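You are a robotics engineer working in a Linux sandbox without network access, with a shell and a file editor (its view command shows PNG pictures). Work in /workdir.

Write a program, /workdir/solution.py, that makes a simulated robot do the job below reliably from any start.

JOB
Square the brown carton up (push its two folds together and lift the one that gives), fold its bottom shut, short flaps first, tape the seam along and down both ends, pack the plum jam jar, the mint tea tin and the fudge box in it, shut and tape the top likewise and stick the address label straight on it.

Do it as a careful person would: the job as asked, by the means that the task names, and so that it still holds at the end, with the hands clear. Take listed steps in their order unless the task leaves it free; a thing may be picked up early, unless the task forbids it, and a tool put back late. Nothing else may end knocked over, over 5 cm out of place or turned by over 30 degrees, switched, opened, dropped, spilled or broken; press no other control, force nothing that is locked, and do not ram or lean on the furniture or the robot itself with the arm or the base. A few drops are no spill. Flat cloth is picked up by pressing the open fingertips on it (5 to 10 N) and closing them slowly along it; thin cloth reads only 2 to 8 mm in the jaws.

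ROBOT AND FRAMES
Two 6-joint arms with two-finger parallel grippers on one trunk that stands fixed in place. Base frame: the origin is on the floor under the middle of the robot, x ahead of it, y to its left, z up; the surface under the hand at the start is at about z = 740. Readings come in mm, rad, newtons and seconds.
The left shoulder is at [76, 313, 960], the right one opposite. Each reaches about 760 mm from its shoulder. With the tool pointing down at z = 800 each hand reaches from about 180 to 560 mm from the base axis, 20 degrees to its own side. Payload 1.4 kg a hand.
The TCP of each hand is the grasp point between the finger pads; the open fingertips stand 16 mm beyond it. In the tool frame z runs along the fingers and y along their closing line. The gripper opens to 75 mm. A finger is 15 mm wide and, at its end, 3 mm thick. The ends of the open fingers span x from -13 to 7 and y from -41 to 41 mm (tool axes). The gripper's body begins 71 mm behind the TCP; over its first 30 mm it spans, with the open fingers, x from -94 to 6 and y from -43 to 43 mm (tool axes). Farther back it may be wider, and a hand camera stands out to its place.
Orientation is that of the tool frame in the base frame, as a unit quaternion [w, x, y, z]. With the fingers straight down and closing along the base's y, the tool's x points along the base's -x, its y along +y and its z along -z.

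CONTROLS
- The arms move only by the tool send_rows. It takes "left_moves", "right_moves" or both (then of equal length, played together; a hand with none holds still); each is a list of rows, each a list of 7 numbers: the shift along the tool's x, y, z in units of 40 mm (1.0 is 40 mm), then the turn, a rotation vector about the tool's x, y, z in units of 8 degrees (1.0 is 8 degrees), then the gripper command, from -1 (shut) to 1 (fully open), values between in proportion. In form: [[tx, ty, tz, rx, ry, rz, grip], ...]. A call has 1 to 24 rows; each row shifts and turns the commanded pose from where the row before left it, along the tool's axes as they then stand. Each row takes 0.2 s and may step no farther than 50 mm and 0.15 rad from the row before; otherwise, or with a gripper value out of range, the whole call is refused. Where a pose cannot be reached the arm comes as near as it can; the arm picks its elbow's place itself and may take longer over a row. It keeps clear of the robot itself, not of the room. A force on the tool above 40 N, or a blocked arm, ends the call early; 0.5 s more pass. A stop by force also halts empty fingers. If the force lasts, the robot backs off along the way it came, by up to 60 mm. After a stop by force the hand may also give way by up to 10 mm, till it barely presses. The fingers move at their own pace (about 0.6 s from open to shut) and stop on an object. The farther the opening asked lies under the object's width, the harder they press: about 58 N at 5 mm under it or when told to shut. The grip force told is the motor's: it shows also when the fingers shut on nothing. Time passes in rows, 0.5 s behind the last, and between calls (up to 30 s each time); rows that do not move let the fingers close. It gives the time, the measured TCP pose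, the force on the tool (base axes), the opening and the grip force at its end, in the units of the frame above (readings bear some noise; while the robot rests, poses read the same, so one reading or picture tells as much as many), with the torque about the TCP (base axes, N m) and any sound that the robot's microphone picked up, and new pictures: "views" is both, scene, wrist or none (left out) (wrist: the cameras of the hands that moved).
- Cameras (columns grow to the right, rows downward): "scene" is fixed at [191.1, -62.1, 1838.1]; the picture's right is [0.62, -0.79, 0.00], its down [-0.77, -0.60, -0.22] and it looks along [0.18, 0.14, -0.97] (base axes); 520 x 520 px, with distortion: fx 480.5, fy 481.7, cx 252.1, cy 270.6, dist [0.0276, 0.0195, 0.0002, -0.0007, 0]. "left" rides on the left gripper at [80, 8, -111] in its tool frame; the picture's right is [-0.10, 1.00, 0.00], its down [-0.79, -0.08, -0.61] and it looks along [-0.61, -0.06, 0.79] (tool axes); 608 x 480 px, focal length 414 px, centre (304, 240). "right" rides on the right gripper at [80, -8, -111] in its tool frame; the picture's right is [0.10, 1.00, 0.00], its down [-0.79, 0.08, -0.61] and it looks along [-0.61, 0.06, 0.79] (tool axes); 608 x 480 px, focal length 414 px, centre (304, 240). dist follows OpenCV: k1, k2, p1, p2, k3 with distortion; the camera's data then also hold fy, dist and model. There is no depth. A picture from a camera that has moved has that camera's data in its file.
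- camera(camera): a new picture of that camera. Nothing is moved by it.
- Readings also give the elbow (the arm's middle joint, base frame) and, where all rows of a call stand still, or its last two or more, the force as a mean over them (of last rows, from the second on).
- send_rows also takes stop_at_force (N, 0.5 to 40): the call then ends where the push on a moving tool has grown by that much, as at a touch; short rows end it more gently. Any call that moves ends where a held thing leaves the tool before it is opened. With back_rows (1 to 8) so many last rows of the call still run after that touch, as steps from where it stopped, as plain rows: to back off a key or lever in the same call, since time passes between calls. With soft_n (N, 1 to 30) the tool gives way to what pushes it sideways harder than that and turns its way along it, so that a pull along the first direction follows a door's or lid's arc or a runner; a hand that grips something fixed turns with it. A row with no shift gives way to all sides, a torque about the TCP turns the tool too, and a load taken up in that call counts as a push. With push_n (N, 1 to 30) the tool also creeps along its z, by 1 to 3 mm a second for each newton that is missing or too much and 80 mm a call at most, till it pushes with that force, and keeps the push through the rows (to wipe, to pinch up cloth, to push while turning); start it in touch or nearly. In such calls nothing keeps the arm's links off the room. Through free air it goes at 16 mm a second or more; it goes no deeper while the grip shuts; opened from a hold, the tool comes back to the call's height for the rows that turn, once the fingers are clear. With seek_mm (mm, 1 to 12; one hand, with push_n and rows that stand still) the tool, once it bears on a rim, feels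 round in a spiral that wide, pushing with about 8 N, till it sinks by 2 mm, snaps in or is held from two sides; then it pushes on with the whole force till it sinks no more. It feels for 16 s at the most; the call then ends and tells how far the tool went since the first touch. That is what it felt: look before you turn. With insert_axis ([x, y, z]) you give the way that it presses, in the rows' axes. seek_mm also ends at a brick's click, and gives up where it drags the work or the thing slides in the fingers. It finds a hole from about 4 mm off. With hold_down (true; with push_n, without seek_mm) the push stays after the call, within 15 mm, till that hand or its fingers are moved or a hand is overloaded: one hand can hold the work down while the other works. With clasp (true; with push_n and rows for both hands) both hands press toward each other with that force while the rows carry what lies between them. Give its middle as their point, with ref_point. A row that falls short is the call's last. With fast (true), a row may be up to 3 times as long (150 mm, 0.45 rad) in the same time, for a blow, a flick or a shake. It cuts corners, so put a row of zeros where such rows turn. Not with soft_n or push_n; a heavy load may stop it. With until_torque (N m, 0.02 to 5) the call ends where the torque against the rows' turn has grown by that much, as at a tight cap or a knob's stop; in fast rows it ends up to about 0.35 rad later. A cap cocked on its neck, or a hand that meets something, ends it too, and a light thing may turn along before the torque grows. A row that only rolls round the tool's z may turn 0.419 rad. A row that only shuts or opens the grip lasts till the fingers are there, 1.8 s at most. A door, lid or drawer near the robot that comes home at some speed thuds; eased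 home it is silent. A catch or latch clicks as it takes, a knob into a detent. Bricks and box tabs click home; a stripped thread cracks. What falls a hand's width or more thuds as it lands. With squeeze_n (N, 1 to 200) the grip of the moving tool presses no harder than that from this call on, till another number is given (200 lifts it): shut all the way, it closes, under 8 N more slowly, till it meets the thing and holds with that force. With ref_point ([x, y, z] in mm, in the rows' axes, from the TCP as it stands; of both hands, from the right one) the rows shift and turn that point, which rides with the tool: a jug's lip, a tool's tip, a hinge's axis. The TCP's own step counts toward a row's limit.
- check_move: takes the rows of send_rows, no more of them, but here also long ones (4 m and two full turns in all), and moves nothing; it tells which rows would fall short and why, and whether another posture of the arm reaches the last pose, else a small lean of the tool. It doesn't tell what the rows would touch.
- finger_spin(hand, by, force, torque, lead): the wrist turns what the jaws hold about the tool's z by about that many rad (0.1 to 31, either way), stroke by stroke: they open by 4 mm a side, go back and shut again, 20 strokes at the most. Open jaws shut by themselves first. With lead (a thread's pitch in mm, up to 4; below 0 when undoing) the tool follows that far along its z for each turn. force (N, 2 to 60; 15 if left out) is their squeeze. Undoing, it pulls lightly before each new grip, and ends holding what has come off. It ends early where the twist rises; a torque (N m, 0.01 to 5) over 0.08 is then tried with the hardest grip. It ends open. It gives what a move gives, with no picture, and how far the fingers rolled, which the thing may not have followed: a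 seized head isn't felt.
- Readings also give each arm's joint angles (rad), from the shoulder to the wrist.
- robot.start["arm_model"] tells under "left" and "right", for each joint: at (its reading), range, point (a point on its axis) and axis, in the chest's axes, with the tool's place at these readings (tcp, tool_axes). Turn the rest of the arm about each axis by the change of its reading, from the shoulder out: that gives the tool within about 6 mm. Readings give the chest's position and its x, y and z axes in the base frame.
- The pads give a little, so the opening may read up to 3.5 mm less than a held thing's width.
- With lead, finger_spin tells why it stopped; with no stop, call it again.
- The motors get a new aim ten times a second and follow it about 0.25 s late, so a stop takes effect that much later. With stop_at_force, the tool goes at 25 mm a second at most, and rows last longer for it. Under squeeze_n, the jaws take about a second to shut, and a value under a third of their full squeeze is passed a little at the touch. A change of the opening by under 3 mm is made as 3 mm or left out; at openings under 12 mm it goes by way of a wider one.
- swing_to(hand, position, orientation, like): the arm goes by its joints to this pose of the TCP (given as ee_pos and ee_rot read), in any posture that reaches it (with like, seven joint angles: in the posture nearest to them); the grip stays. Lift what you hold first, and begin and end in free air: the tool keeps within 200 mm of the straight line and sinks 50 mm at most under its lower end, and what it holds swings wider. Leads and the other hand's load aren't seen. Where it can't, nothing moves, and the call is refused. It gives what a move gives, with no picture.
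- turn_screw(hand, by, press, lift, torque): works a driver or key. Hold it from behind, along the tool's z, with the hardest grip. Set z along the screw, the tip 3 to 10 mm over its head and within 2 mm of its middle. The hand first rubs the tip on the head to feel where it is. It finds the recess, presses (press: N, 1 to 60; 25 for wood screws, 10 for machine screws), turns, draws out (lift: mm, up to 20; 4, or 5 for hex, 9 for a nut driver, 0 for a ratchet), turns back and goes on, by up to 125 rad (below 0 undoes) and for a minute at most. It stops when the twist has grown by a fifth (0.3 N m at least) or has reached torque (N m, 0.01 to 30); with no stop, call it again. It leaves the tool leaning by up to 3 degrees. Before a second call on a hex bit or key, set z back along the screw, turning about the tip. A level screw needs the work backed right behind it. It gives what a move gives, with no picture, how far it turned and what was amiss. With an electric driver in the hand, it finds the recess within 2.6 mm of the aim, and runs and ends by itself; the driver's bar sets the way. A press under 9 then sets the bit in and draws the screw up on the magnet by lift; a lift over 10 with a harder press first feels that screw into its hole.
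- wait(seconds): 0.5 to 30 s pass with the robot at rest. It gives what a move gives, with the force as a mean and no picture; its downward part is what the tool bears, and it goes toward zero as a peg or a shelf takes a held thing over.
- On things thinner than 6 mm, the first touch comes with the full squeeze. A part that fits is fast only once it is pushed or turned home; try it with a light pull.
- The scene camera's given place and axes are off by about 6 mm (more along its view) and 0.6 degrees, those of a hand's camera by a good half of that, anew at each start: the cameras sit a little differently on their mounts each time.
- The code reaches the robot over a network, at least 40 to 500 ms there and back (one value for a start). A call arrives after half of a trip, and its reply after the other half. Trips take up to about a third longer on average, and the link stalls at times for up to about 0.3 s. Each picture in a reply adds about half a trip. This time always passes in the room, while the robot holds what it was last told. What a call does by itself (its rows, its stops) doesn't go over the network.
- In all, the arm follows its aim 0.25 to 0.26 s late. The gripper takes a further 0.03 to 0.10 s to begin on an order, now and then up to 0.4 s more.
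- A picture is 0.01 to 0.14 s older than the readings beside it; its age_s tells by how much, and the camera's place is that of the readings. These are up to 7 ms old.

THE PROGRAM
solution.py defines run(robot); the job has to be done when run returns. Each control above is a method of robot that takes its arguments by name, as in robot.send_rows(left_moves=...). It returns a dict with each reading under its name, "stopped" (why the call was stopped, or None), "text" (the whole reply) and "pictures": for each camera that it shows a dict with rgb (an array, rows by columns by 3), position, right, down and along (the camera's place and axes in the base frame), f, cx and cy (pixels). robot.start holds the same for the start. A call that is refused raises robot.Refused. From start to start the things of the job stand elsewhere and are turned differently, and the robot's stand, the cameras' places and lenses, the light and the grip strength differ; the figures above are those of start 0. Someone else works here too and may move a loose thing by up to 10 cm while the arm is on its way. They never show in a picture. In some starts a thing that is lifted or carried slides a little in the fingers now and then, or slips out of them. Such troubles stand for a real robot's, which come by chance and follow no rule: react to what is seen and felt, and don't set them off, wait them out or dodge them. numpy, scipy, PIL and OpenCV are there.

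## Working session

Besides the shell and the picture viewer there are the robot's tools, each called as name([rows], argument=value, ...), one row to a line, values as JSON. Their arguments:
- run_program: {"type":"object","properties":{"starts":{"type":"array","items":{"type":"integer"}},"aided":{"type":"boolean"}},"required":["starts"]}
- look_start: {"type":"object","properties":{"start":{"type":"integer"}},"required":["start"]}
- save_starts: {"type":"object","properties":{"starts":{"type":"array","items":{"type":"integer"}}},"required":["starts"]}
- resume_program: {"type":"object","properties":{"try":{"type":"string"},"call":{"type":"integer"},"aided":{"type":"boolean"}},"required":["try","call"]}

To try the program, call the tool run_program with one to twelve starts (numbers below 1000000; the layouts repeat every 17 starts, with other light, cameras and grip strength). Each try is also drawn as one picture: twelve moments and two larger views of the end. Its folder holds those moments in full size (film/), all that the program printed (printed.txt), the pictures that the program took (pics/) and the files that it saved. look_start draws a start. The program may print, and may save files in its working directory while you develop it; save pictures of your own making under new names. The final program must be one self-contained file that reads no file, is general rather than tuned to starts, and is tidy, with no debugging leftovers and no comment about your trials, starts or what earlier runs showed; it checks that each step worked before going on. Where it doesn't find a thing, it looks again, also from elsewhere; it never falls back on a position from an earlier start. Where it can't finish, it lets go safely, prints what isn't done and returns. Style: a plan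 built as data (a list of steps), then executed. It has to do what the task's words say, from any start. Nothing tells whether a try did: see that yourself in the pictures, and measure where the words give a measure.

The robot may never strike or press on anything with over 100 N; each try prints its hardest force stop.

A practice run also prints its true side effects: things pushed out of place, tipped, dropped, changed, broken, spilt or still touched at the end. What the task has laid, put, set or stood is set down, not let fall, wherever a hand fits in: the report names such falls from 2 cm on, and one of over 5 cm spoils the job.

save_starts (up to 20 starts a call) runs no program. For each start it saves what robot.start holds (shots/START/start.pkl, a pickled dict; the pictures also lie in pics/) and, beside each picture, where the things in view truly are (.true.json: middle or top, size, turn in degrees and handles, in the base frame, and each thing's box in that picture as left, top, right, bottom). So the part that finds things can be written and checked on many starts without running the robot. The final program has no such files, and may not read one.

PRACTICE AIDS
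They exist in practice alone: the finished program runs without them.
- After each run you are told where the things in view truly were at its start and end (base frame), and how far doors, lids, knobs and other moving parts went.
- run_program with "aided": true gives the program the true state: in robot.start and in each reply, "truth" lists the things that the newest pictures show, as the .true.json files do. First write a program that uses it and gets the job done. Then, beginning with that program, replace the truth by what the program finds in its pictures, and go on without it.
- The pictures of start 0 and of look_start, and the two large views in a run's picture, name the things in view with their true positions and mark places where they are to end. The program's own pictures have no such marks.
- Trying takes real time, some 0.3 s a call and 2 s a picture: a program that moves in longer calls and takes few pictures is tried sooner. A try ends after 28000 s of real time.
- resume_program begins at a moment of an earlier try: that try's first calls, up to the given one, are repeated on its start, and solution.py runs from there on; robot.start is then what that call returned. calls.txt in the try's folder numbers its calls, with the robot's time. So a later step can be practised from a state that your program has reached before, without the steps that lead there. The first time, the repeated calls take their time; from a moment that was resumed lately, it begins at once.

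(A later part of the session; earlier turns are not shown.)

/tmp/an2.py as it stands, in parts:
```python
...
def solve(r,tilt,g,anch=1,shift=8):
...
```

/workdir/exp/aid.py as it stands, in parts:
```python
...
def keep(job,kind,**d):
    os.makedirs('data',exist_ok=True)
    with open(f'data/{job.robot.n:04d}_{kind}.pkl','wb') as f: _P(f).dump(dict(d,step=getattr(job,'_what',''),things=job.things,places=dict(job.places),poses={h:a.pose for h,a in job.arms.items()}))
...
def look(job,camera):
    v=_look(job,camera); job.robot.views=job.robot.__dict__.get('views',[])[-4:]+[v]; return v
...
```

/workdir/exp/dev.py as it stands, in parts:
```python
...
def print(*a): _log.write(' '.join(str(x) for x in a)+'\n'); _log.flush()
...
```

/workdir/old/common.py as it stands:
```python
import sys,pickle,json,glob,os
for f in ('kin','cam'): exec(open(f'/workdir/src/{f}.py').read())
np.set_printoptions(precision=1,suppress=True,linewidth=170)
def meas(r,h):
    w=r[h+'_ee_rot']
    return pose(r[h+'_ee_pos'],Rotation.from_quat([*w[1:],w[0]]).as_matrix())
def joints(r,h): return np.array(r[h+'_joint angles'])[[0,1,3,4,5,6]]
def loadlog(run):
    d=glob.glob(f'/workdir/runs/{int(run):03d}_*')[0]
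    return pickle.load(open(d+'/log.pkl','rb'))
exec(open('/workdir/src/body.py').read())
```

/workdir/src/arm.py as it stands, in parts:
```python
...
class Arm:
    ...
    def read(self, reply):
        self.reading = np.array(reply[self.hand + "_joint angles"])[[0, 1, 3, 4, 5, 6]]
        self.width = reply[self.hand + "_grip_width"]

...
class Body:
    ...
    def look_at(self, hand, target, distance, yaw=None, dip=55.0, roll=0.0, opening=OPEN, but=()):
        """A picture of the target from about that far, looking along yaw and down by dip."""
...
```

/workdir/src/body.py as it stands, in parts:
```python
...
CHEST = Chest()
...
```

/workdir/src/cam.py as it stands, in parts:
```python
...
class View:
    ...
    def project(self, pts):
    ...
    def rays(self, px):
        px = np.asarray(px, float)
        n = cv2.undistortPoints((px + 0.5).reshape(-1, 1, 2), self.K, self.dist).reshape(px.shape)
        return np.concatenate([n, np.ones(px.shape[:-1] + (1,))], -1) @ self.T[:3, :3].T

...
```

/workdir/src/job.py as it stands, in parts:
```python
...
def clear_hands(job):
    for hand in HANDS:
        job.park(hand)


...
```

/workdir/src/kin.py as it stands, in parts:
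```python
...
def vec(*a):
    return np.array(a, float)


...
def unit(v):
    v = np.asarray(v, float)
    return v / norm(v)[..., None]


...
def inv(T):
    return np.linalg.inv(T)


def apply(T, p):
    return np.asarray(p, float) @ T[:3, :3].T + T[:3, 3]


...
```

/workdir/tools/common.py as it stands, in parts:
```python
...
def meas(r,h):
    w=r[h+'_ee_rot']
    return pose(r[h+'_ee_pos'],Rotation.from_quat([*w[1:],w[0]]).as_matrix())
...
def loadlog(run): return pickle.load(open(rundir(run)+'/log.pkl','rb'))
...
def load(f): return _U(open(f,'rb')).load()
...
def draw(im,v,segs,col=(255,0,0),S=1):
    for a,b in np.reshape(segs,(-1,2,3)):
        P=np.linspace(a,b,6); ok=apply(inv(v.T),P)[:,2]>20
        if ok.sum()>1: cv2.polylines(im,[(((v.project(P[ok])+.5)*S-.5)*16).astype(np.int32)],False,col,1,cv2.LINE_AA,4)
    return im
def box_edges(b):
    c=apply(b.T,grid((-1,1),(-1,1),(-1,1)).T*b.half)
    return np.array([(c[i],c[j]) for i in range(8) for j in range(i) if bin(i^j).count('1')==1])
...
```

View /workdir/runs/088_start15/film.png

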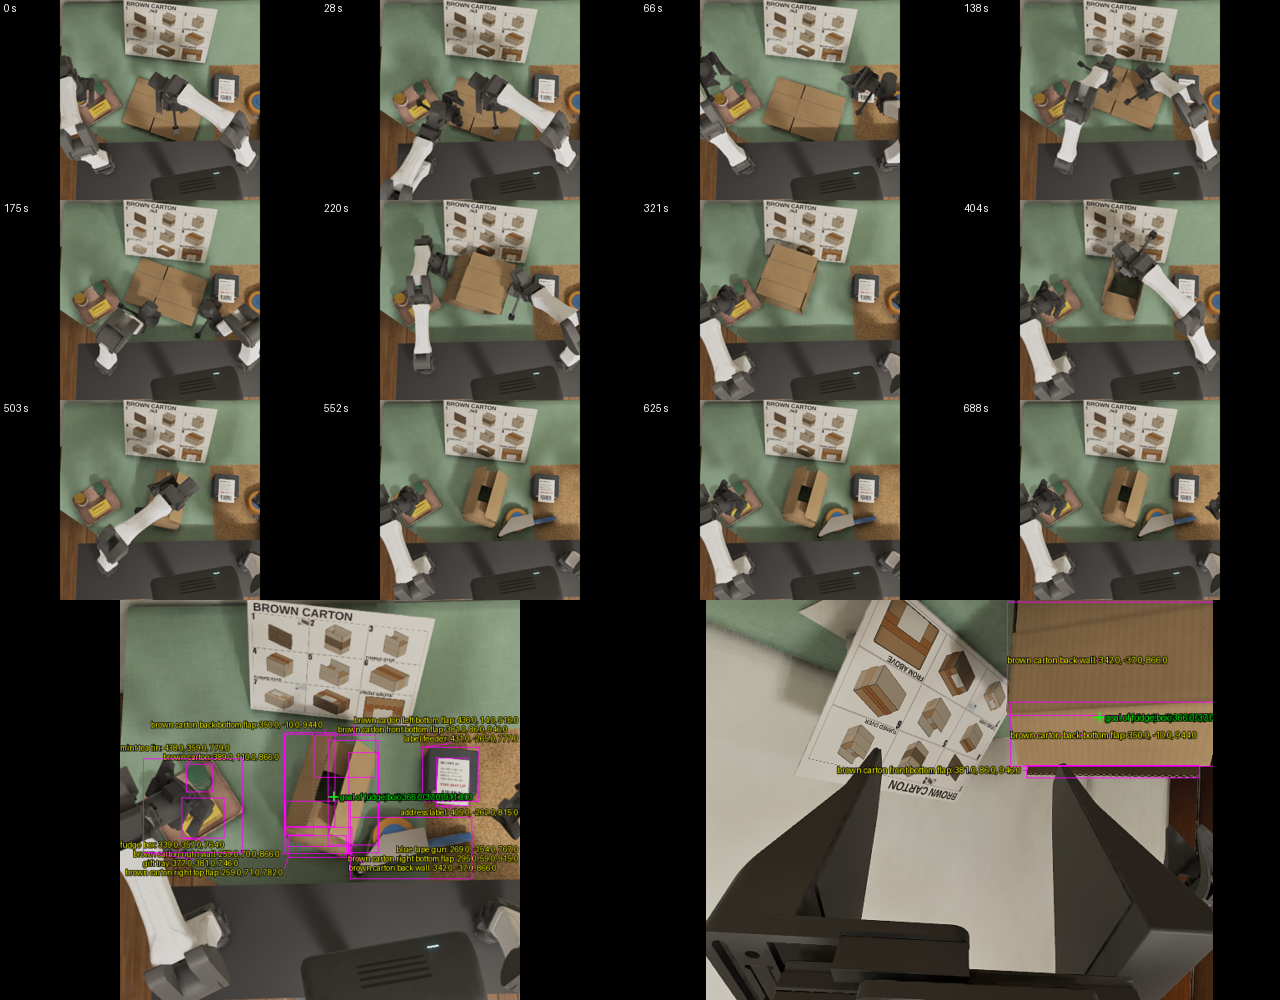

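```bash
cd /workdir && grep -n -E "^ *(23[2-9]|24[0-6])\b" runs/088_start15/trace.txt | cut -c1-330; cat exp/dev.py; cat exp/aid.py
```

```text
7:232 travel:666 t530 r [ 205.1 -444.6 808.7] F[0.1 0.3 0.3] w55
8:234 take_handle:1282 t532 r [ 203.6 -435.5 781.5] F[ 0. -0.2 0.7] w55
9:235 take_handle:1282 t533 r [ 200.4 -429.8 766.1] F[-0.1 0. -0.3] w55
10:236 take_handle:1282 t535 r [ 198.1 -426. 755.3] F[-0.5 0.4 -3. ] w55
11:237 take_handle:1283 t536 r [ 199.6 -427. 752.7] F[-0.3 0.2 -1.4] w22
12:238 back_off:2202 t537 r [ 198.7 -432.6 762.9] F[ 6.4 -4.6 27.5] w22
13:239 travel:666 t538 l [ 318. 311.5 1028.1] F[ 0.4 -0.4 -1.1] w0
14:240 travel:666 t542 r [ 296.6 -311.6 1016.3] F[0.3 1.4 4.9] w22
15:241 swing:635 t543 r [ 295.6 -310.3 1017.8] F[0.6 1.4 4.4] w22
16:245 travel:666 t544 l [ 318. 310.7 1028.1] F[ 0.1 -0.1 -0.5] w0
17:246 travel:666 t549 r [ 281.4 -374.4 981.9] F[-0.5 0.3 2.1] w75

# ================================================================ development only
import pickle, json, os, time, traceback
np.set_printoptions(precision=1,suppress=True,linewidth=170)
_log=open('out.txt','w')
def print(*a): _log.write(' '.join(str(x) for x in a)+'\n'); _log.flush()
RESUME=None
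_tr=open('trace.txt','w')
class Spy:
    def __init__(s,robot,n): s.robot=robot; s.start=robot.start; s.n=n; s.log=[]; s.Refused=robot.Refused; s.last=robot.start
    def __getattr__(s,name):
        def f(**kw):
            r=getattr(s.robot,name)(**kw); s.n+=1; s.last=r
            s.log.append(dict(n=s.n,name=name,r={k:v for k,v in r.items() if k!='pictures'}))
            if 'left_joint angles' in r and s.job:
                import sys; fr=sys._getframe(1)
                while fr.f_code.co_name in('call','move','grip','grasp','ease','<dictcomp>'): fr=fr.f_back
                o=f'{s.n} {fr.f_code.co_name}:{fr.f_lineno} t{r["time_s"]:.0f}'
                for h,a in s.job.arms.items():
                    a.read(r)
                    if h+'_moves' in kw or kw.get('hand')==h or name=='wait': o+=f' {h[0]} {apply(a.pose,TOE)} F{a.effort(TOE)} w{a.width:.0f}'
                s.log[-1]['order']={h:(ik(h,a.command),a.heading.copy(),ik(h,a.aim)-a.offset) for h,a in s.job.arms.items()}
                _tr.write(' '.join(o.split())+'\n'); _tr.flush()
            if r.get('stopped'): print('  STOP',s.n,r['stopped'][:150])
            for l in r.get('text','').split('\n')[1:]:
                if ':' not in l[:50] and l.strip() or 'sound' in l or 'heard' in l: print('  NOTE',s.n,l[:150])
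            return r
        return f
class _P(pickle.Pickler):
    def reducer_override(s,o):
        if isinstance(o,type) and globals().get(o.__name__) is o and o.__module__==Spy.__module__: return (_cls,(o.__name__,))
        return NotImplemented
    def persistent_id(s,o): return '_cls' if o is _cls else None
def _cls(n): return globals()[n]
class _U(pickle.Unpickler):
    def persistent_load(s,p): return _cls
def mark(job,name):
    d=dict(job.__dict__); d.pop('robot'); d['_base']=dict(BASE_SHIFT)
    with open(f'state_{name}.pkl','wb') as f: _P(f).dump((job.robot.n,d))
    print('== mark',name,'call',job.robot.n,'t',[e['r']['time_s'] for e in [{'r':{'time_s':0}}]+job.robot.log if 'time_s' in e['r']][-1],'real %.0f'%(time.time()-_t0))
def _rundir(run):
    import glob
    n,_,s=str(run).partition('_')
    return glob.glob(f'/workdir/runs/{int(n):03d}_'+(f'start{s}' if s else '*'))[0]
def load_state(run,name):
    return _U(open(_rundir(run)+f'/state_{name}.pkl','rb')).load()
def call_time(run,name):
    return float(re.search(r'== mark %s call \d+ t (\S+)'%name,open(_rundir(run)+'/out.txt').read())[1])
_t0=time.time()
def show(job,*hs):
    for h in hs or HANDS:
        a=job.arms[h]; print('  ',job.robot.n,h[0],'tip',a.tip,'e',a.pose[:3,3]-a.aim[:3,3],rotvec(a.pose[:3,:3]@a.aim[:3,:3].T),'F',a.effort(),'w',a.width)
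def truth(job,cam='scene'):
    return {t['name']:t for t in job.call('camera',camera=cam).get('truth',[])}
def angles(t):
    o=[]
    for n,e in t.items():
        if n=='brown carton': o.append('C%s y%s t%s'%([int(x) for x in e['centre']],e['yaw'],e['tilt']))
        elif n.startswith('brown carton') and 'now' in e and (abs(e['now'])>3 or 'wall' in n) and n[13:]!='back wall': o.append(''.join(w[0] for w in n.split()[2:])+'=%d'%e['now'])
    print('     A',' '.join(sorted(o)))
def run(robot):
    job=JOB(robot); job.robot=Spy(robot,0); job.robot.job=job
    if RESUME:
        job.robot.n,d=load_state(*min(RESUME,key=lambda r:abs(call_time(*r)-robot.start['time_s']))); job.__dict__.update(d); BASE_SHIFT.update(d['_base'])
        for a in job.arms.values(): a.__dict__.setdefault('weight',UNLOADED); a.__dict__.setdefault('holds',False)
    try: main(job)
    except Exception: print(traceback.format_exc()[-900:])
    finally: pickle.dump(job.robot.log,open('log.pkl','wb'))
JOB=Body
def step(f,job,*a):
    try: return f(job,*a)
    except Failed as e:
        if not globals().get('DRY'): raise
        print('# dry',f.__name__,e)

# ---- truth stand-ins and data collection
DRY_=lambda: globals().get('DRY')
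def all_truth(job):
    t={x['name']:x for x in job.robot.start.get('truth',[])}
    for e in job.robot.log:
        for x in e['r'].get('truth',[]): t[x['name']]=x
    return t
def recent_truth(job,n):
    return {x['name']:x for e in job.robot.log[-n:] for x in e['r'].get('truth',[])}
def true_carton(t,old=None):
    W=['front','right','back','left']; fl=np.zeros(8) if old is None else old[1].copy(); sh=2.0 if old is None else old[0]; A=[];B=[]
    for n,e in t.items():
        w=n.split()[2:]
        if not n.startswith('brown carton') or 'now' not in e: continue
        if w[1]=='wall': sh=180-e['now'] if w[0]=='back' else e['now']
        else: fl[W.index(w[0])+4*(w[1]=='top')]=e['now']
    S=Carton(np.eye(4),sh,fl).shapes()
    for n,e in t.items():
        w=n.split()[2:]
        if not n.startswith('brown carton') or w==['inside']: continue
        k=0 if not w else W.index(w[0])+{'wall':0,'bottom':4,'top':8}[w[1]]
        A.append(S[k].T[:3,3]); B.append(e['centre'])
        if 'axis' in e and k>3: A.append(Carton(np.eye(4),sh,fl).frames()[k,:3,3]); B.append(e['pivot'])
    A,B=np.array(A),np.array(B,float); R=Rotation.align_vectors(B-B.mean(0),A-A.mean(0))[0].as_matrix()
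    return pose(B.mean(0)-R@A.mean(0),R),sh,fl
def carton_of(job,t):
    T,sh,fl=true_carton(t,getattr(job,'_tc',None)); job._tc=(sh,fl)
    V=[Carton(T,sh,fl),Carton(T@turned(rx(180)),180-sh,fl[[6,5,4,7,2,1,0,3]])]
    V+=[Carton(c.T@turned(rz(180)),c.shear,c.flaps[[2,3,0,1,6,7,4,5]]) for c in V]
    return min(V,key=lambda c:gap(c.T,job.carton.T)[1])
def cstr(c): return ' '.join(f"at {c.T[:3,3].round()} x{(c.T[:3,0]*100).round()} z{(c.T[:3,2]*100).round()} sh{c.shear:.0f} fl{c.flaps.astype(int)}".replace('.','').split())
def peek(job,cams=('scene',),say=True):
    t={}
    for c in cams: t.update(truth(job,c))
    c=carton_of(job,t)
    if say: print('  ',job.robot.n,cstr(c))
    return c
def keep(job,kind,**d):
    os.makedirs('data',exist_ok=True)
    with open(f'data/{job.robot.n:04d}_{kind}.pkl','wb') as f: _P(f).dump(dict(d,step=getattr(job,'_what',''),things=job.things,places=dict(job.places),poses={h:a.pose for h,a in job.arms.items()}))
def true_places(t):
    P={n:vec(*t[n]['centre'][:2],t[n]['yaw']) for n in (FUDGE,JAR,TIN) if n in t}
    if 'gift tray' in t: P['tray']=vec(*t['gift tray']['centre'][:2],t['gift tray']['yaw'])
    if 'address label' in t: e=t['address label']; P['feeder']=vec(*apply(flat(*e['centre'][:2],e['yaw']+90),-57*X)[:2],e['yaw']+90)
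    if 'blue tape gun' in t: e=t['blue tape gun']; P['gun']=vec(*e['handles'][0][:2],e['yaw'])
    return P
def miss(job,name):
    p=true_places(all_truth(job)).get(name)
    if p is None or name not in job.places: return ''
    e=job.places[name]-p; e[2]=wrap(e[2],180)*(name not in(JAR,TIN)); return e
def _logged(f):
    def g(job,*a,**k):
        r=f(job,*a,**k); name=[x for x in a if isinstance(x,str) and x in KINDS][0]
        if f.__name__=='locate' and len(a[1])<5: keep(job,'locate',views=a[1],name=name,truth=all_truth(job),ok=r,centre=a[2])
        print('    ',job.robot.n,f.__name__,name,r,job.places.get(name),'err',miss(job,name)); return r
    return g
locate,see_near=_logged(locate),_logged(see_near)
_look=Body.look
def look(job,camera):
    v=_look(job,camera); job.robot.views=job.robot.__dict__.get('views',[])[-4:]+[v]; return v
Body.look=look
_see_near=see_near
def see_near(job,hand,name):
    before=job.places[name]; r=_see_near(job,hand,name); keep(job,'near',views=job.robot.views[-1:],name=name,before=before,truth=recent_truth(job,1)); return r
def see_carton(job):
    clear_hands(job); views=[job.look(c) for c in ('scene',*HANDS)]; t=recent_truth(job,3); c=carton_of(job,t)
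    keep(job,'carton',views=views,expected=job.carton,true=c,truth=t,holds=job.arms['right'].holds); print('    ',job.robot.n,cstr(c)); job.expect(c)
    for n,g in job.goods.items():
        if g.packed and n in t and 'pack' in job._what: print('      ',n,apply(inv(c.T),t[n]['centre']),'tilt',t[n].get('tilt'))
def see_gun_in_hand(job):
    G=job.arms['right'].pose@job.gun_in_hand; views=[job.look('right'),job.look('scene')]
    for yaw in (-70,-25):
        with contextlib.suppress(Failed): views.append(job.look_at('left',apply(G,ROLLER/2+ROLL/2),300,yaw,30))
    t=recent_truth(job,9).get('blue tape gun'); keep(job,'gunheld',views=views,G=G,truth=t,carton=job.carton)
    h,c=apply(inv(G),t['handles'][0][:3]),apply(inv(G),t['centre'])-(93.5,16,0); d=c+(c-h)*1.4
    print('     gun off handle',h,'centre',c,'roller',d); job.gun_in_hand=job.gun_in_hand@pose(d*(0.7,0.7,0.8))
def see_goods_in_hand(job,goods):
    v=job.look('left'); t=recent_truth(job,1).get(goods.name); F=job.arms['left'].pose@inv(goods.grasp)
    keep(job,'goodsheld',views=[v],name=goods.name,F=F,truth=t,carton=job.carton)
    if t: print('     held',goods.name,apply(inv(F),t['centre'])-goods.size[2]/2*Z,'tilt',t.get('tilt'),'w',job.arms['left'].width)
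def main(job):
    first=getattr(job,'_next',0)
    for n,step in list(enumerate(PLAN))[first:globals().get('LAST',99)]:
        if step.look and step.look.__name__=='see_carton': step=step._replace(look=see_carton)
        job._what=step.what; n0=job.robot.n; print(f'-- {n} {step.what}')
        try: carry_out(job,step)
        except Failed as e: print('GAVE UP',e); return
        job._next=n+1
        if n==1: keep(job,'survey',views=job.views,points=job.points,truth=all_truth(job)); job.views=[]
        if job.robot.n>n0: mark(job,str(n+1))
JOB=Job
```

```bash
cd /workdir && cat > /tmp/a.py <<'E'
exec(open('/workdir/tools/common.py').read())
L=loadlog('88_15')
for e in L:
    if e['n'] in (236,237,238): print(e['n'],e['r']['text'][:900]); print(meas(e['r'],'right'))
E
python /tmp/a.py; ls runs/088_start15/pics | head -20; ls runs/088_start15/film
```

```text
236 time_s: 534.6
left_ee_pos: [308.7, 320.3, 1042.5]
left_ee_rot: [0.387, 0.368, 0.837, -0.122]
left_contact_force: [0.0, -1.4, 0.1]
left_moment: [0.05, 0.01, 0.03]
left_grip_width: 0.0
left_grip_force: 36.7
left_joint angles: [-0.424, -0.415, 0.0, 2.019, 1.107, 0.831, -1.082]
left_elbow: [-19.2, 264.0, 1202.0]
right_ee_pos: [210.4, -431.7, 764.9]
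right_ee_rot: [-0.071, 0.069, 0.985, 0.141]
right_contact_force: [-0.1, -1.4, 6.0]
right_moment: [-0.2, -0.07, 0.11]
right_grip_width: 54.9
right_grip_force: 0.1
right_joint angles: [-0.712, 0.522, 0.0, 2.215, 0.691, 1.433, -0.593]
right_elbow: [175.1, -398.9, 1188.9]
right joints allow a turn about the tool's z of: [1.92, -1.396]
chest position: [0.0, -0.1, 959.9]
chest axes: [[1.0, 0.0, 0.0], [0.0, 1.0, -0.0001], [0.0, 0.0001, 1.0]]
[[  -1.     0.2   -0.1  210.4]
 [   0.1    1.     0.3 -431.7]
 [   0.2    0.3   -1.   764.9]
 [   0.     0.     0.     1. ]]
237 time_s: 535.5
left_ee_pos: [308.8, 320.2, 1042.5]
left_ee_rot: [0.388, 0.367, 0.837, -0.121]
left_contact_force: [0.3, 0.0, -0.2]
left_moment: [0.03, 0.03, -0.01]
left_grip_width: 0.0
left_grip_force: 37.2
left_joint angles: [-0.422, -0.415, 0.0, 2.019, 1.105, 0.831, -1.08]
left_elbow: [-19.0, 265.1, 1202.0]
right_ee_pos: [211.5, -432.7, 762.6]
right_ee_rot: [-0.069, 0.071, 0.985, 0.139]
right_contact_force: [0.4, -2.1, 0.4]
right_moment: [-0.15, -0.01, 0.12]
right_grip_width: 22.1
right_grip_force: 49.3
right_joint angles: [-0.712, 0.529, 0.0, 2.215, 0.677, 1.433, -0.588]
right_elbow: [176.1, -400.1, 1187.9]
right joints allow a turn about the tool's z of: [2.618, -1.396]
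chest position: [0.0, -0.2, 959.9]
chest axes: [[1.0, 0.0, 0.0], [0.0, 1.0, 0.0], [0.0, 0.0, 1.0]]
stops so far: 1, the hardest at 40 N
stopped in row 2 (right hand): the force on the tool passed its limit at 40 N (the
[[  -1.     0.2   -0.1  211.5]
 [   0.1    1.     0.3 -432.7]
 [   0.2    0.3   -1.   762.6]
 [   0.     0.     0.     1. ]]
238 time_s: 537.3
left_ee_pos: [308.8, 320.1, 1042.5]
left_ee_rot: [0.388, 0.367, 0.837, -0.121]
left_contact_force: [-0.4, -0.2, 0.9]
left_moment: [-0.02, 0.03, -0.03]
left_grip_width: 0.0
left_grip_force: 37.1
left_joint angles: [-0.422, -0.415, 0.0, 2.019, 1.105, 0.831, -1.082]
left_elbow: [-19.0, 265.1, 1202.0]
right_ee_pos: [211.2, -438.3, 772.9]
right_ee_rot: [-0.072, 0.072, 0.984, 0.143]
right_contact_force: [-6.2, 6.6, -25.2]
right_moment: [-0.46, -0.57, -0.25]
right_grip_width: 22.1
right_grip_force: 48.4
right_joint angles: [-0.731, 0.515, 0.0, 2.183, 0.737, 1.435, -0.606]
right_elbow: [172.1, -400.0, 1190.1]
right joints allow a turn about the tool's z of: [2.793, -1.396]
chest position: [0.0, -0.3, 959.9]
chest axes: [[1.0, 0.0, 0.0], [0.0, 1.0, 0.0001], [0.0, -0.0001, 1.0]]
stops so far: 1, the hardest at 40 N
[[  -1.     0.2   -0.1  211.2]
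 [   0.1    0.9    0.3 -438.3]
 [   0.2    0.3   -0.9  772.9]
 [   0.     0.     0.     1. ]]
256_right.json
256_right.png
259_right.json
259_right.png
261_right.json
261_right.png
262_scene.json
262_scene.png
265_right.json
265_right.png
267_right.json
267_right.png
268_scene.json
268_scene.png
270_right.json
270_right.png
279_scene.json
279_scene.png
280_left.json
280_left.png
00_0s.png
01_28s.png
02_66s.png
03_138s.png
04_175s.png
05_220s.png
06_321s.png
07_404s.png
08_503s.png
09_552s.png
10_625s.png
11_688s.png
```

```bash
cd /workdir && ls runs/088_start15/data | head; cat > /tmp/a.py <<'E'
exec(open('/workdir/tools/common.py').read())
d=load('runs/088_start15/data/0231_locate.pkl'); e=load('runs/088_start15/data/0233_near.pkl')
ims=[]
for v in d['views'][:2]+e['views']:
    im=v.rgb.copy(); draw(im,v,box_edges(CHEST)); ims.append(im)
cv2.imwrite('/tmp/v.png',np.hstack(ims)[...,::-1])
E
python /tmp/a.py
```

```text
0225_locate.pkl
0231_locate.pkl
0233_near.pkl
0244_carton.pkl
0250_locate.pkl
0254_locate.pkl
0257_locate.pkl
0260_locate.pkl
0283_carton.pkl
0289_locate.pkl
```

View /tmp/v.png

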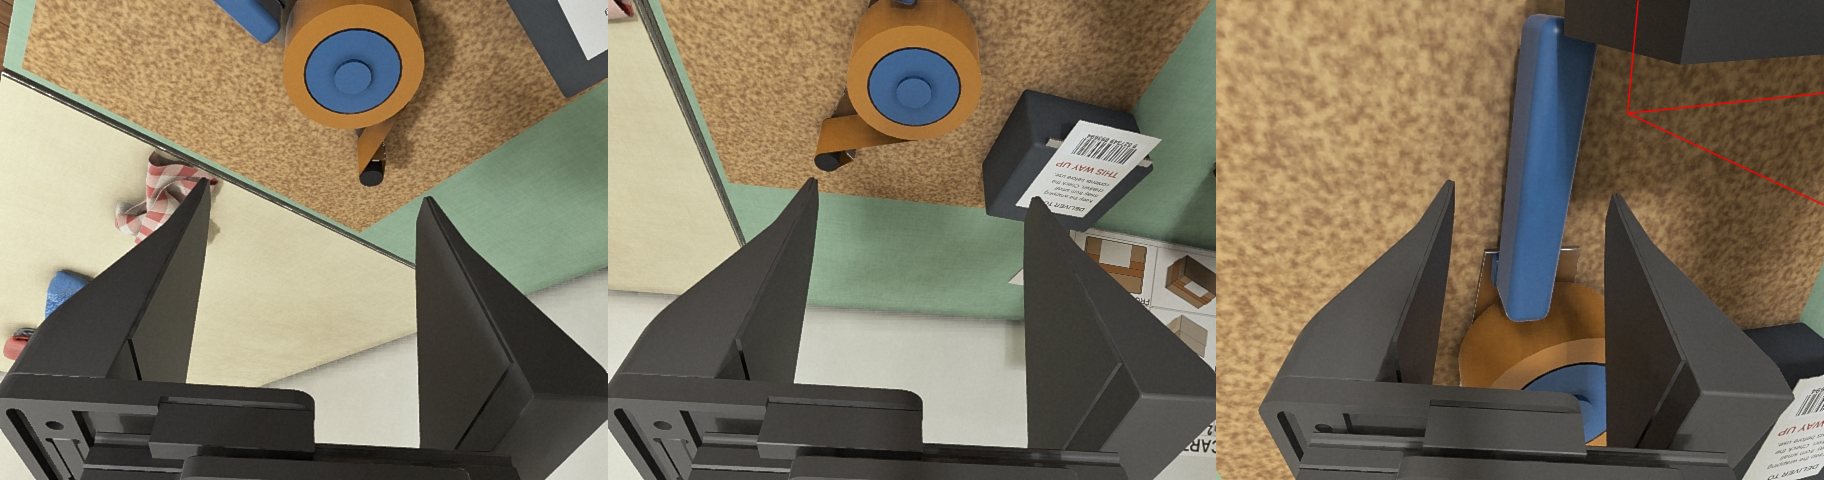

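```bash
cd /workdir && cat > /tmp/a.py <<'E'
exec(open('/workdir/tools/common.py').read())
V=[]
for f in sorted(glob.glob('runs/08[678]_*/data/*.pkl')):
    d=load(f)
    for k,v in enumerate(d['views']):
        if not v.hand: continue
        for s in (1,-1):
            p=np.array([(178,420*s,825.)]); px=v.project(p)[0]; z=apply(inv(v.T),p)[0,2]
            if z>30 and 0<px[0]<608 and -40<px[1]<330: V.append((f,k,s,v,z))
print([(f[5:],k,s,int(z)) for f,k,s,v,z in V])
pickle.dump([(f,k) for f,k,*_ in V],open('/tmp/cv.pkl','wb'))
ims=[]
for f,k,s,v,z in V[:6]:
    im=v.rgb.copy(); draw(im,v,box_edges(CHEST)); ims.append(im)
while len(ims)<6: ims.append(ims[0]*0)
cv2.imwrite('/tmp/v.png',np.vstack([np.hstack(ims[:3]),np.hstack(ims[3:6])])[...,::-1])
E
python /tmp/a.py
```

```text
[('086_start6/data/0051_survey.pkl', 5, -1, 631), ('088_start15/data/0233_near.pkl', 0, -1, 123), ('088_start15/data/0254_locate.pkl', 1, -1, 220), ('088_start15/data/0257_locate.pkl', 1, -1, 220), ('088_start15/data/0260_locate.pkl', 1, -1, 220), ('088_start15/data/0293_locate.pkl', 1, -1, 223), ('088_start15/data/0296_locate.pkl', 1, -1, 223), ('088_start15/data/0299_locate.pkl', 1, -1, 223)]
```

View /tmp/v.png

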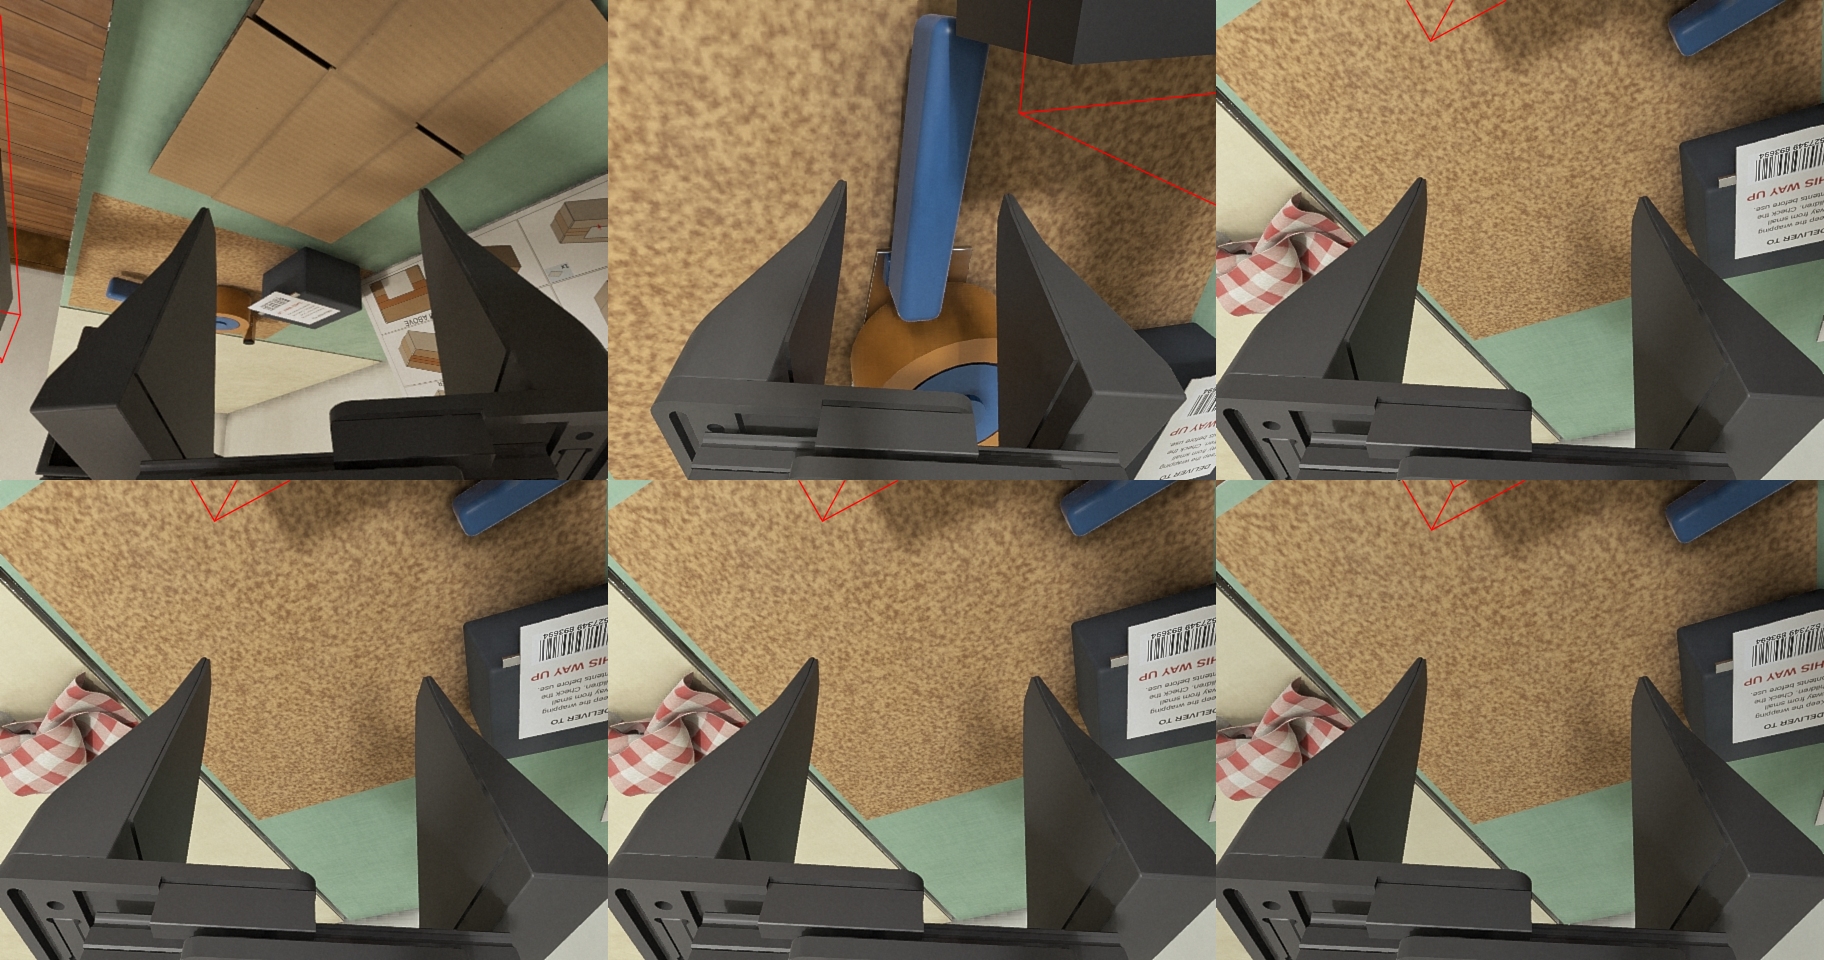

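```bash
cd /workdir && cat > exp/chest.py <<'E'
RESUME=[('86_15','2')]
def main(job):
    V=[]; clear_hands(job); V.append(job.look('scene'))
    for h,t,d,yaw,dip in [('right',(150,-400,810),200,110,25),('right',(150,-400,810),230,150,30),('right',(150,-400,810),250,70,15),('right',(150,-380,810),220,60,55),('left',(150,-300,810),330,-120,20),('left',(150,-100,810),250,-130,25),('left',(150,400,810),230,-130,25)]:
        with contextlib.suppress(Failed): V.append(job.look_at(h,vec(*t),d,yaw,dip))
    keep(job,'chest',views=V)
E
cat tools/b; tools/b exp/chest.py
```

```text
#!/bin/bash
cd /workdir; cat $(cat src/ORDER) exp/dev.py exp/aid.py $1 > solution.py; python3 - <<'P'
g={'__name__':'sol'}; import os; s=open('solution.py').read(); os.makedirs('/tmp/dry',exist_ok=True); os.chdir('/tmp/dry'); exec(compile(s,'solution.py','exec'),g)
for r in g['RESUME'] or (): print('resume',os.path.basename(g['_rundir'](r[0])),'call',g['load_state'](*r)[0],g['call_time'](*r))
P
python3 tools/undef.py solution.py
resume 086_start15 call 51 103.0
```

resume_program(try="086_start15", call=51, aided=true)

```text
start 15: the program ran to its end; ended at 151 s after 21 calls; force stops 0; side effects: none; picture: runs/089_start15/film.png
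truly, at the start (base frame, mm): brown carton middle [354.0, 110.0, 742.0], turned -110.0 degrees; plum jam jar middle [383.0, 449.0, 778.0], turned -59.0 degrees; brown carton inside top [312.0, 126.0, 818.0], turned -110.0 degrees; mint tea tin middle [438.0, 359.0, 779.0], turned -59.0 degrees; fudge box middle [339.0, 357.0, 764.0], turned -57.0 degrees; address label middle [405.0, -262.0, 815.0], turned -97.0 degrees; brown carton back bottom flap middle [219.0, 0.0, 751.0], turned to 0.0 degrees (shut 90.0, open 0.0); brown carton back wall middle [303.0, -31.0, 751.0], turned to 178.0 degrees (shut 90.0, open 0.0); gift tray middle [377.0, 381.0, 746.0], turned -59.0 degrees; brown carton front bottom flap middle [270.0, 141.0, 742.0], turned to 0.0 degrees (shut 90.0, open 0.0); brown carton back top flap middle [386.0, -61.0, 751.0], turned to 0.0 degrees (shut 90.0, open 0.0); brown carton left bottom flap middle [286.0, 172.0, 748.0], turned to 0.0 degrees (shut 90.0, open 0.0); brown carton left wall middle [366.0, 143.0, 748.0], turned to 2.0 degrees (shut 90.0, open 0.0); brown carton front top flap middle [437.0, 80.0, 742.0], turned to 0.0 degrees (shut 90.0, open 0.0); brown carton left top flap middle [446.0, 114.0, 748.0], turned to 0.0 degrees (shut 90.0, open 0.0); label feeder middle [431.0, -265.0, 777.0], turned -97.0 degrees
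truly, at the end (base frame, mm): plum jam jar middle [383.0, 449.0, 778.0], turned -59.0 degrees; brown carton inside top [312.0, 126.0, 818.0], turned -110.0 degrees; mint tea tin middle [438.0, 359.0, 779.0], turned -59.0 degrees; fudge box middle [339.0, 357.0, 764.0], turned -57.0 degrees; address label middle [405.0, -262.0, 815.0], turned -97.0 degrees; blue tape gun middle [313.0, -430.0, 769.0], turned -8.0 degrees; gift tray middle [377.0, 381.0, 746.0], turned -59.0 degrees; brown carton left bottom flap middle [286.0, 172.0, 748.0], turned to 0.0 degrees (shut 90.0, open 0.0); label feeder middle [431.0, -265.0, 777.0], turned -97.0 degrees; brown carton front bottom flap middle [270.0, 141.0, 742.0], turned to 0.0 degrees (shut 90.0, open 0.0); brown carton right wall middle [291.0, -64.0, 744.0], turned to 2.0 degrees (shut 90.0, open 0.0); brown carton right bottom flap middle [211.0, -35.0, 744.0], turned to -0.0 degrees (shut 90.0, open 0.0); brown carton left wall middle [366.0, 143.0, 748.0], turned to 2.0 degrees (shut 90.0, open 0.0); brown carton right top flap middle [371.0, -93.0, 744.0], turned to -0.0 degrees (shut 90.0, open 0.0); brown carton back wall middle [303.0, -31.0, 751.0], turned to 178.0 degrees (shut 90.0, open 0.0); brown carton back bottom flap middle [219.0, 0.0, 751.0], turned to 0.0 degrees (shut 90.0, open 0.0)
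truly, parts that move: brown carton back bottom flap turns from 90 (shut) to 0 (open) degrees: 0 at the start, 0 to 0 on the way, 0 at the end; brown carton back wall turns from 90 (shut) to 0 (open) degrees: 178 at the start, 178 to 178 on the way, 178 at the end; brown carton front bottom flap turns from 90 (shut) to 0 (open) degrees: 0 at the start, 0 to 0 on the way, 0 at the end; brown carton back top flap turns from 90 (shut) to 0 (open) degrees: 0 at the start, 0 to 0 on the way, 0 at the end; brown carton left bottom flap turns from 90 (shut) to 0 (open) degrees: 0 at the start, 0 to 0 on the way, 0 at the end; brown carton left wall turns from 90 (shut) to 0 (open) degrees: 2 at the start, 2 to 2 on the way, 2 at the end; brown carton front top flap turns from 90 (shut) to 0 (open) degrees: 0 at the start, 0 to 0 on the way, 0 at the end; brown carton left top flap turns from 90 (shut) to 0 (open) degrees: 0 at the start, 0 to 0 on the way, 0 at the end
```

```bash
cd /workdir && cat > /tmp/a.py <<'E'
exec(open('/workdir/tools/common.py').read())
d=load(glob.glob('runs/089*/data/*chest.pkl')[0]); ims=[]
for v in d['views'][1:7]:
    im=(255*(v.rgb/255.)**0.6).astype(np.uint8); draw(im,v,box_edges(CHEST)); ims.append(im); print(v.T[:3,3])
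while len(ims)<6: ims.append(ims[0]*0)
cv2.imwrite('/tmp/v.png',np.vstack([np.hstack(ims[:3]),np.hstack(ims[3:6])])[...,::-1])
E
python /tmp/a.py
```

```text
[ 208.  -536.6  992.2]
[ 282.  -312.3 1036.3]
[   5.  -534.9  961.3]
[ 109.3 -477.4 1055.1]
[382.6 -82.1 920.6]
[382.1  56.9 928.5]
```

View /tmp/v.png

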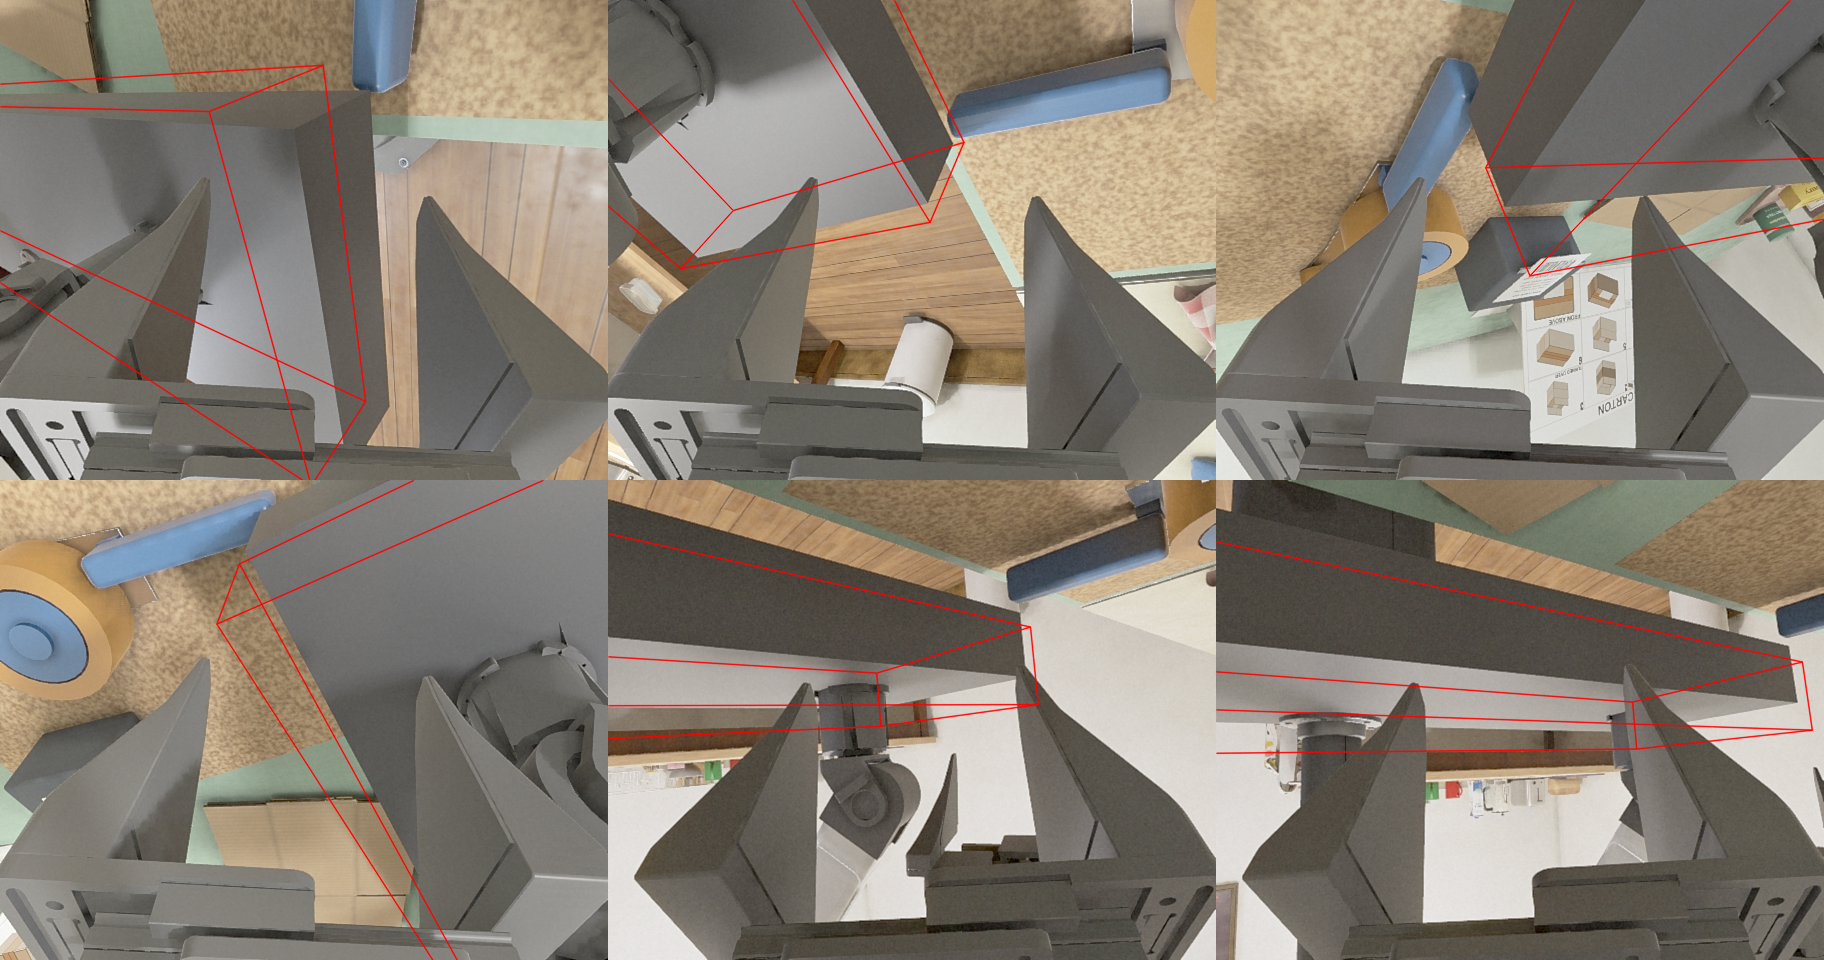

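```bash
cd /workdir && cat > /tmp/a.py <<'E'
exec(open('/workdir/tools/common.py').read())
d=load(glob.glob('runs/089*/data/*chest.pkl')[0]); V=d['views'][1:7]
def tri(obs):
    A=np.zeros((3,3)); b=np.zeros(3)
    for k,px in obs:
        r=unit(V[k].rays(np.array([px],float))[0]); M=np.eye(3)-np.outer(r,r); A+=M; b+=M@V[k].T[:3,3]
    p=np.linalg.solve(A,b); print(p,[V[k].project(p[None])[0]-px for k,px in obs])
tri([(0,(371,92)),(1,(953-608,147)),(4,(1020-608,612-480)),(5,(1789-1216,647-480))])
tri([(0,(294,128)),(1,(929-608,202)),(2,(1503-1216,207)),(4,(1026-608,677-480)),(5,(1797-1216,702-480))])
tri([(0,(388,403))]+[(1,(700-608,258))])
E
python /tmp/a.py
```

```text
[ 160.6 -432.4  802.9] [array([ 0.3, -0.7]), array([ 2.2, -0.2]), array([-0.5, -0.4]), array([-1.3,  1.2])]
[ 161.9 -430.5  864.8] [array([-0.1,  0.8]), array([0.6, 1.2]), array([0.2, 3.6]), array([-0.3, -3. ]), array([-1.1,  1. ])]
[ -56.  -435.6  851.5] [array([-22.5,  33.7]), array([ 29.5, -15.7])]
```

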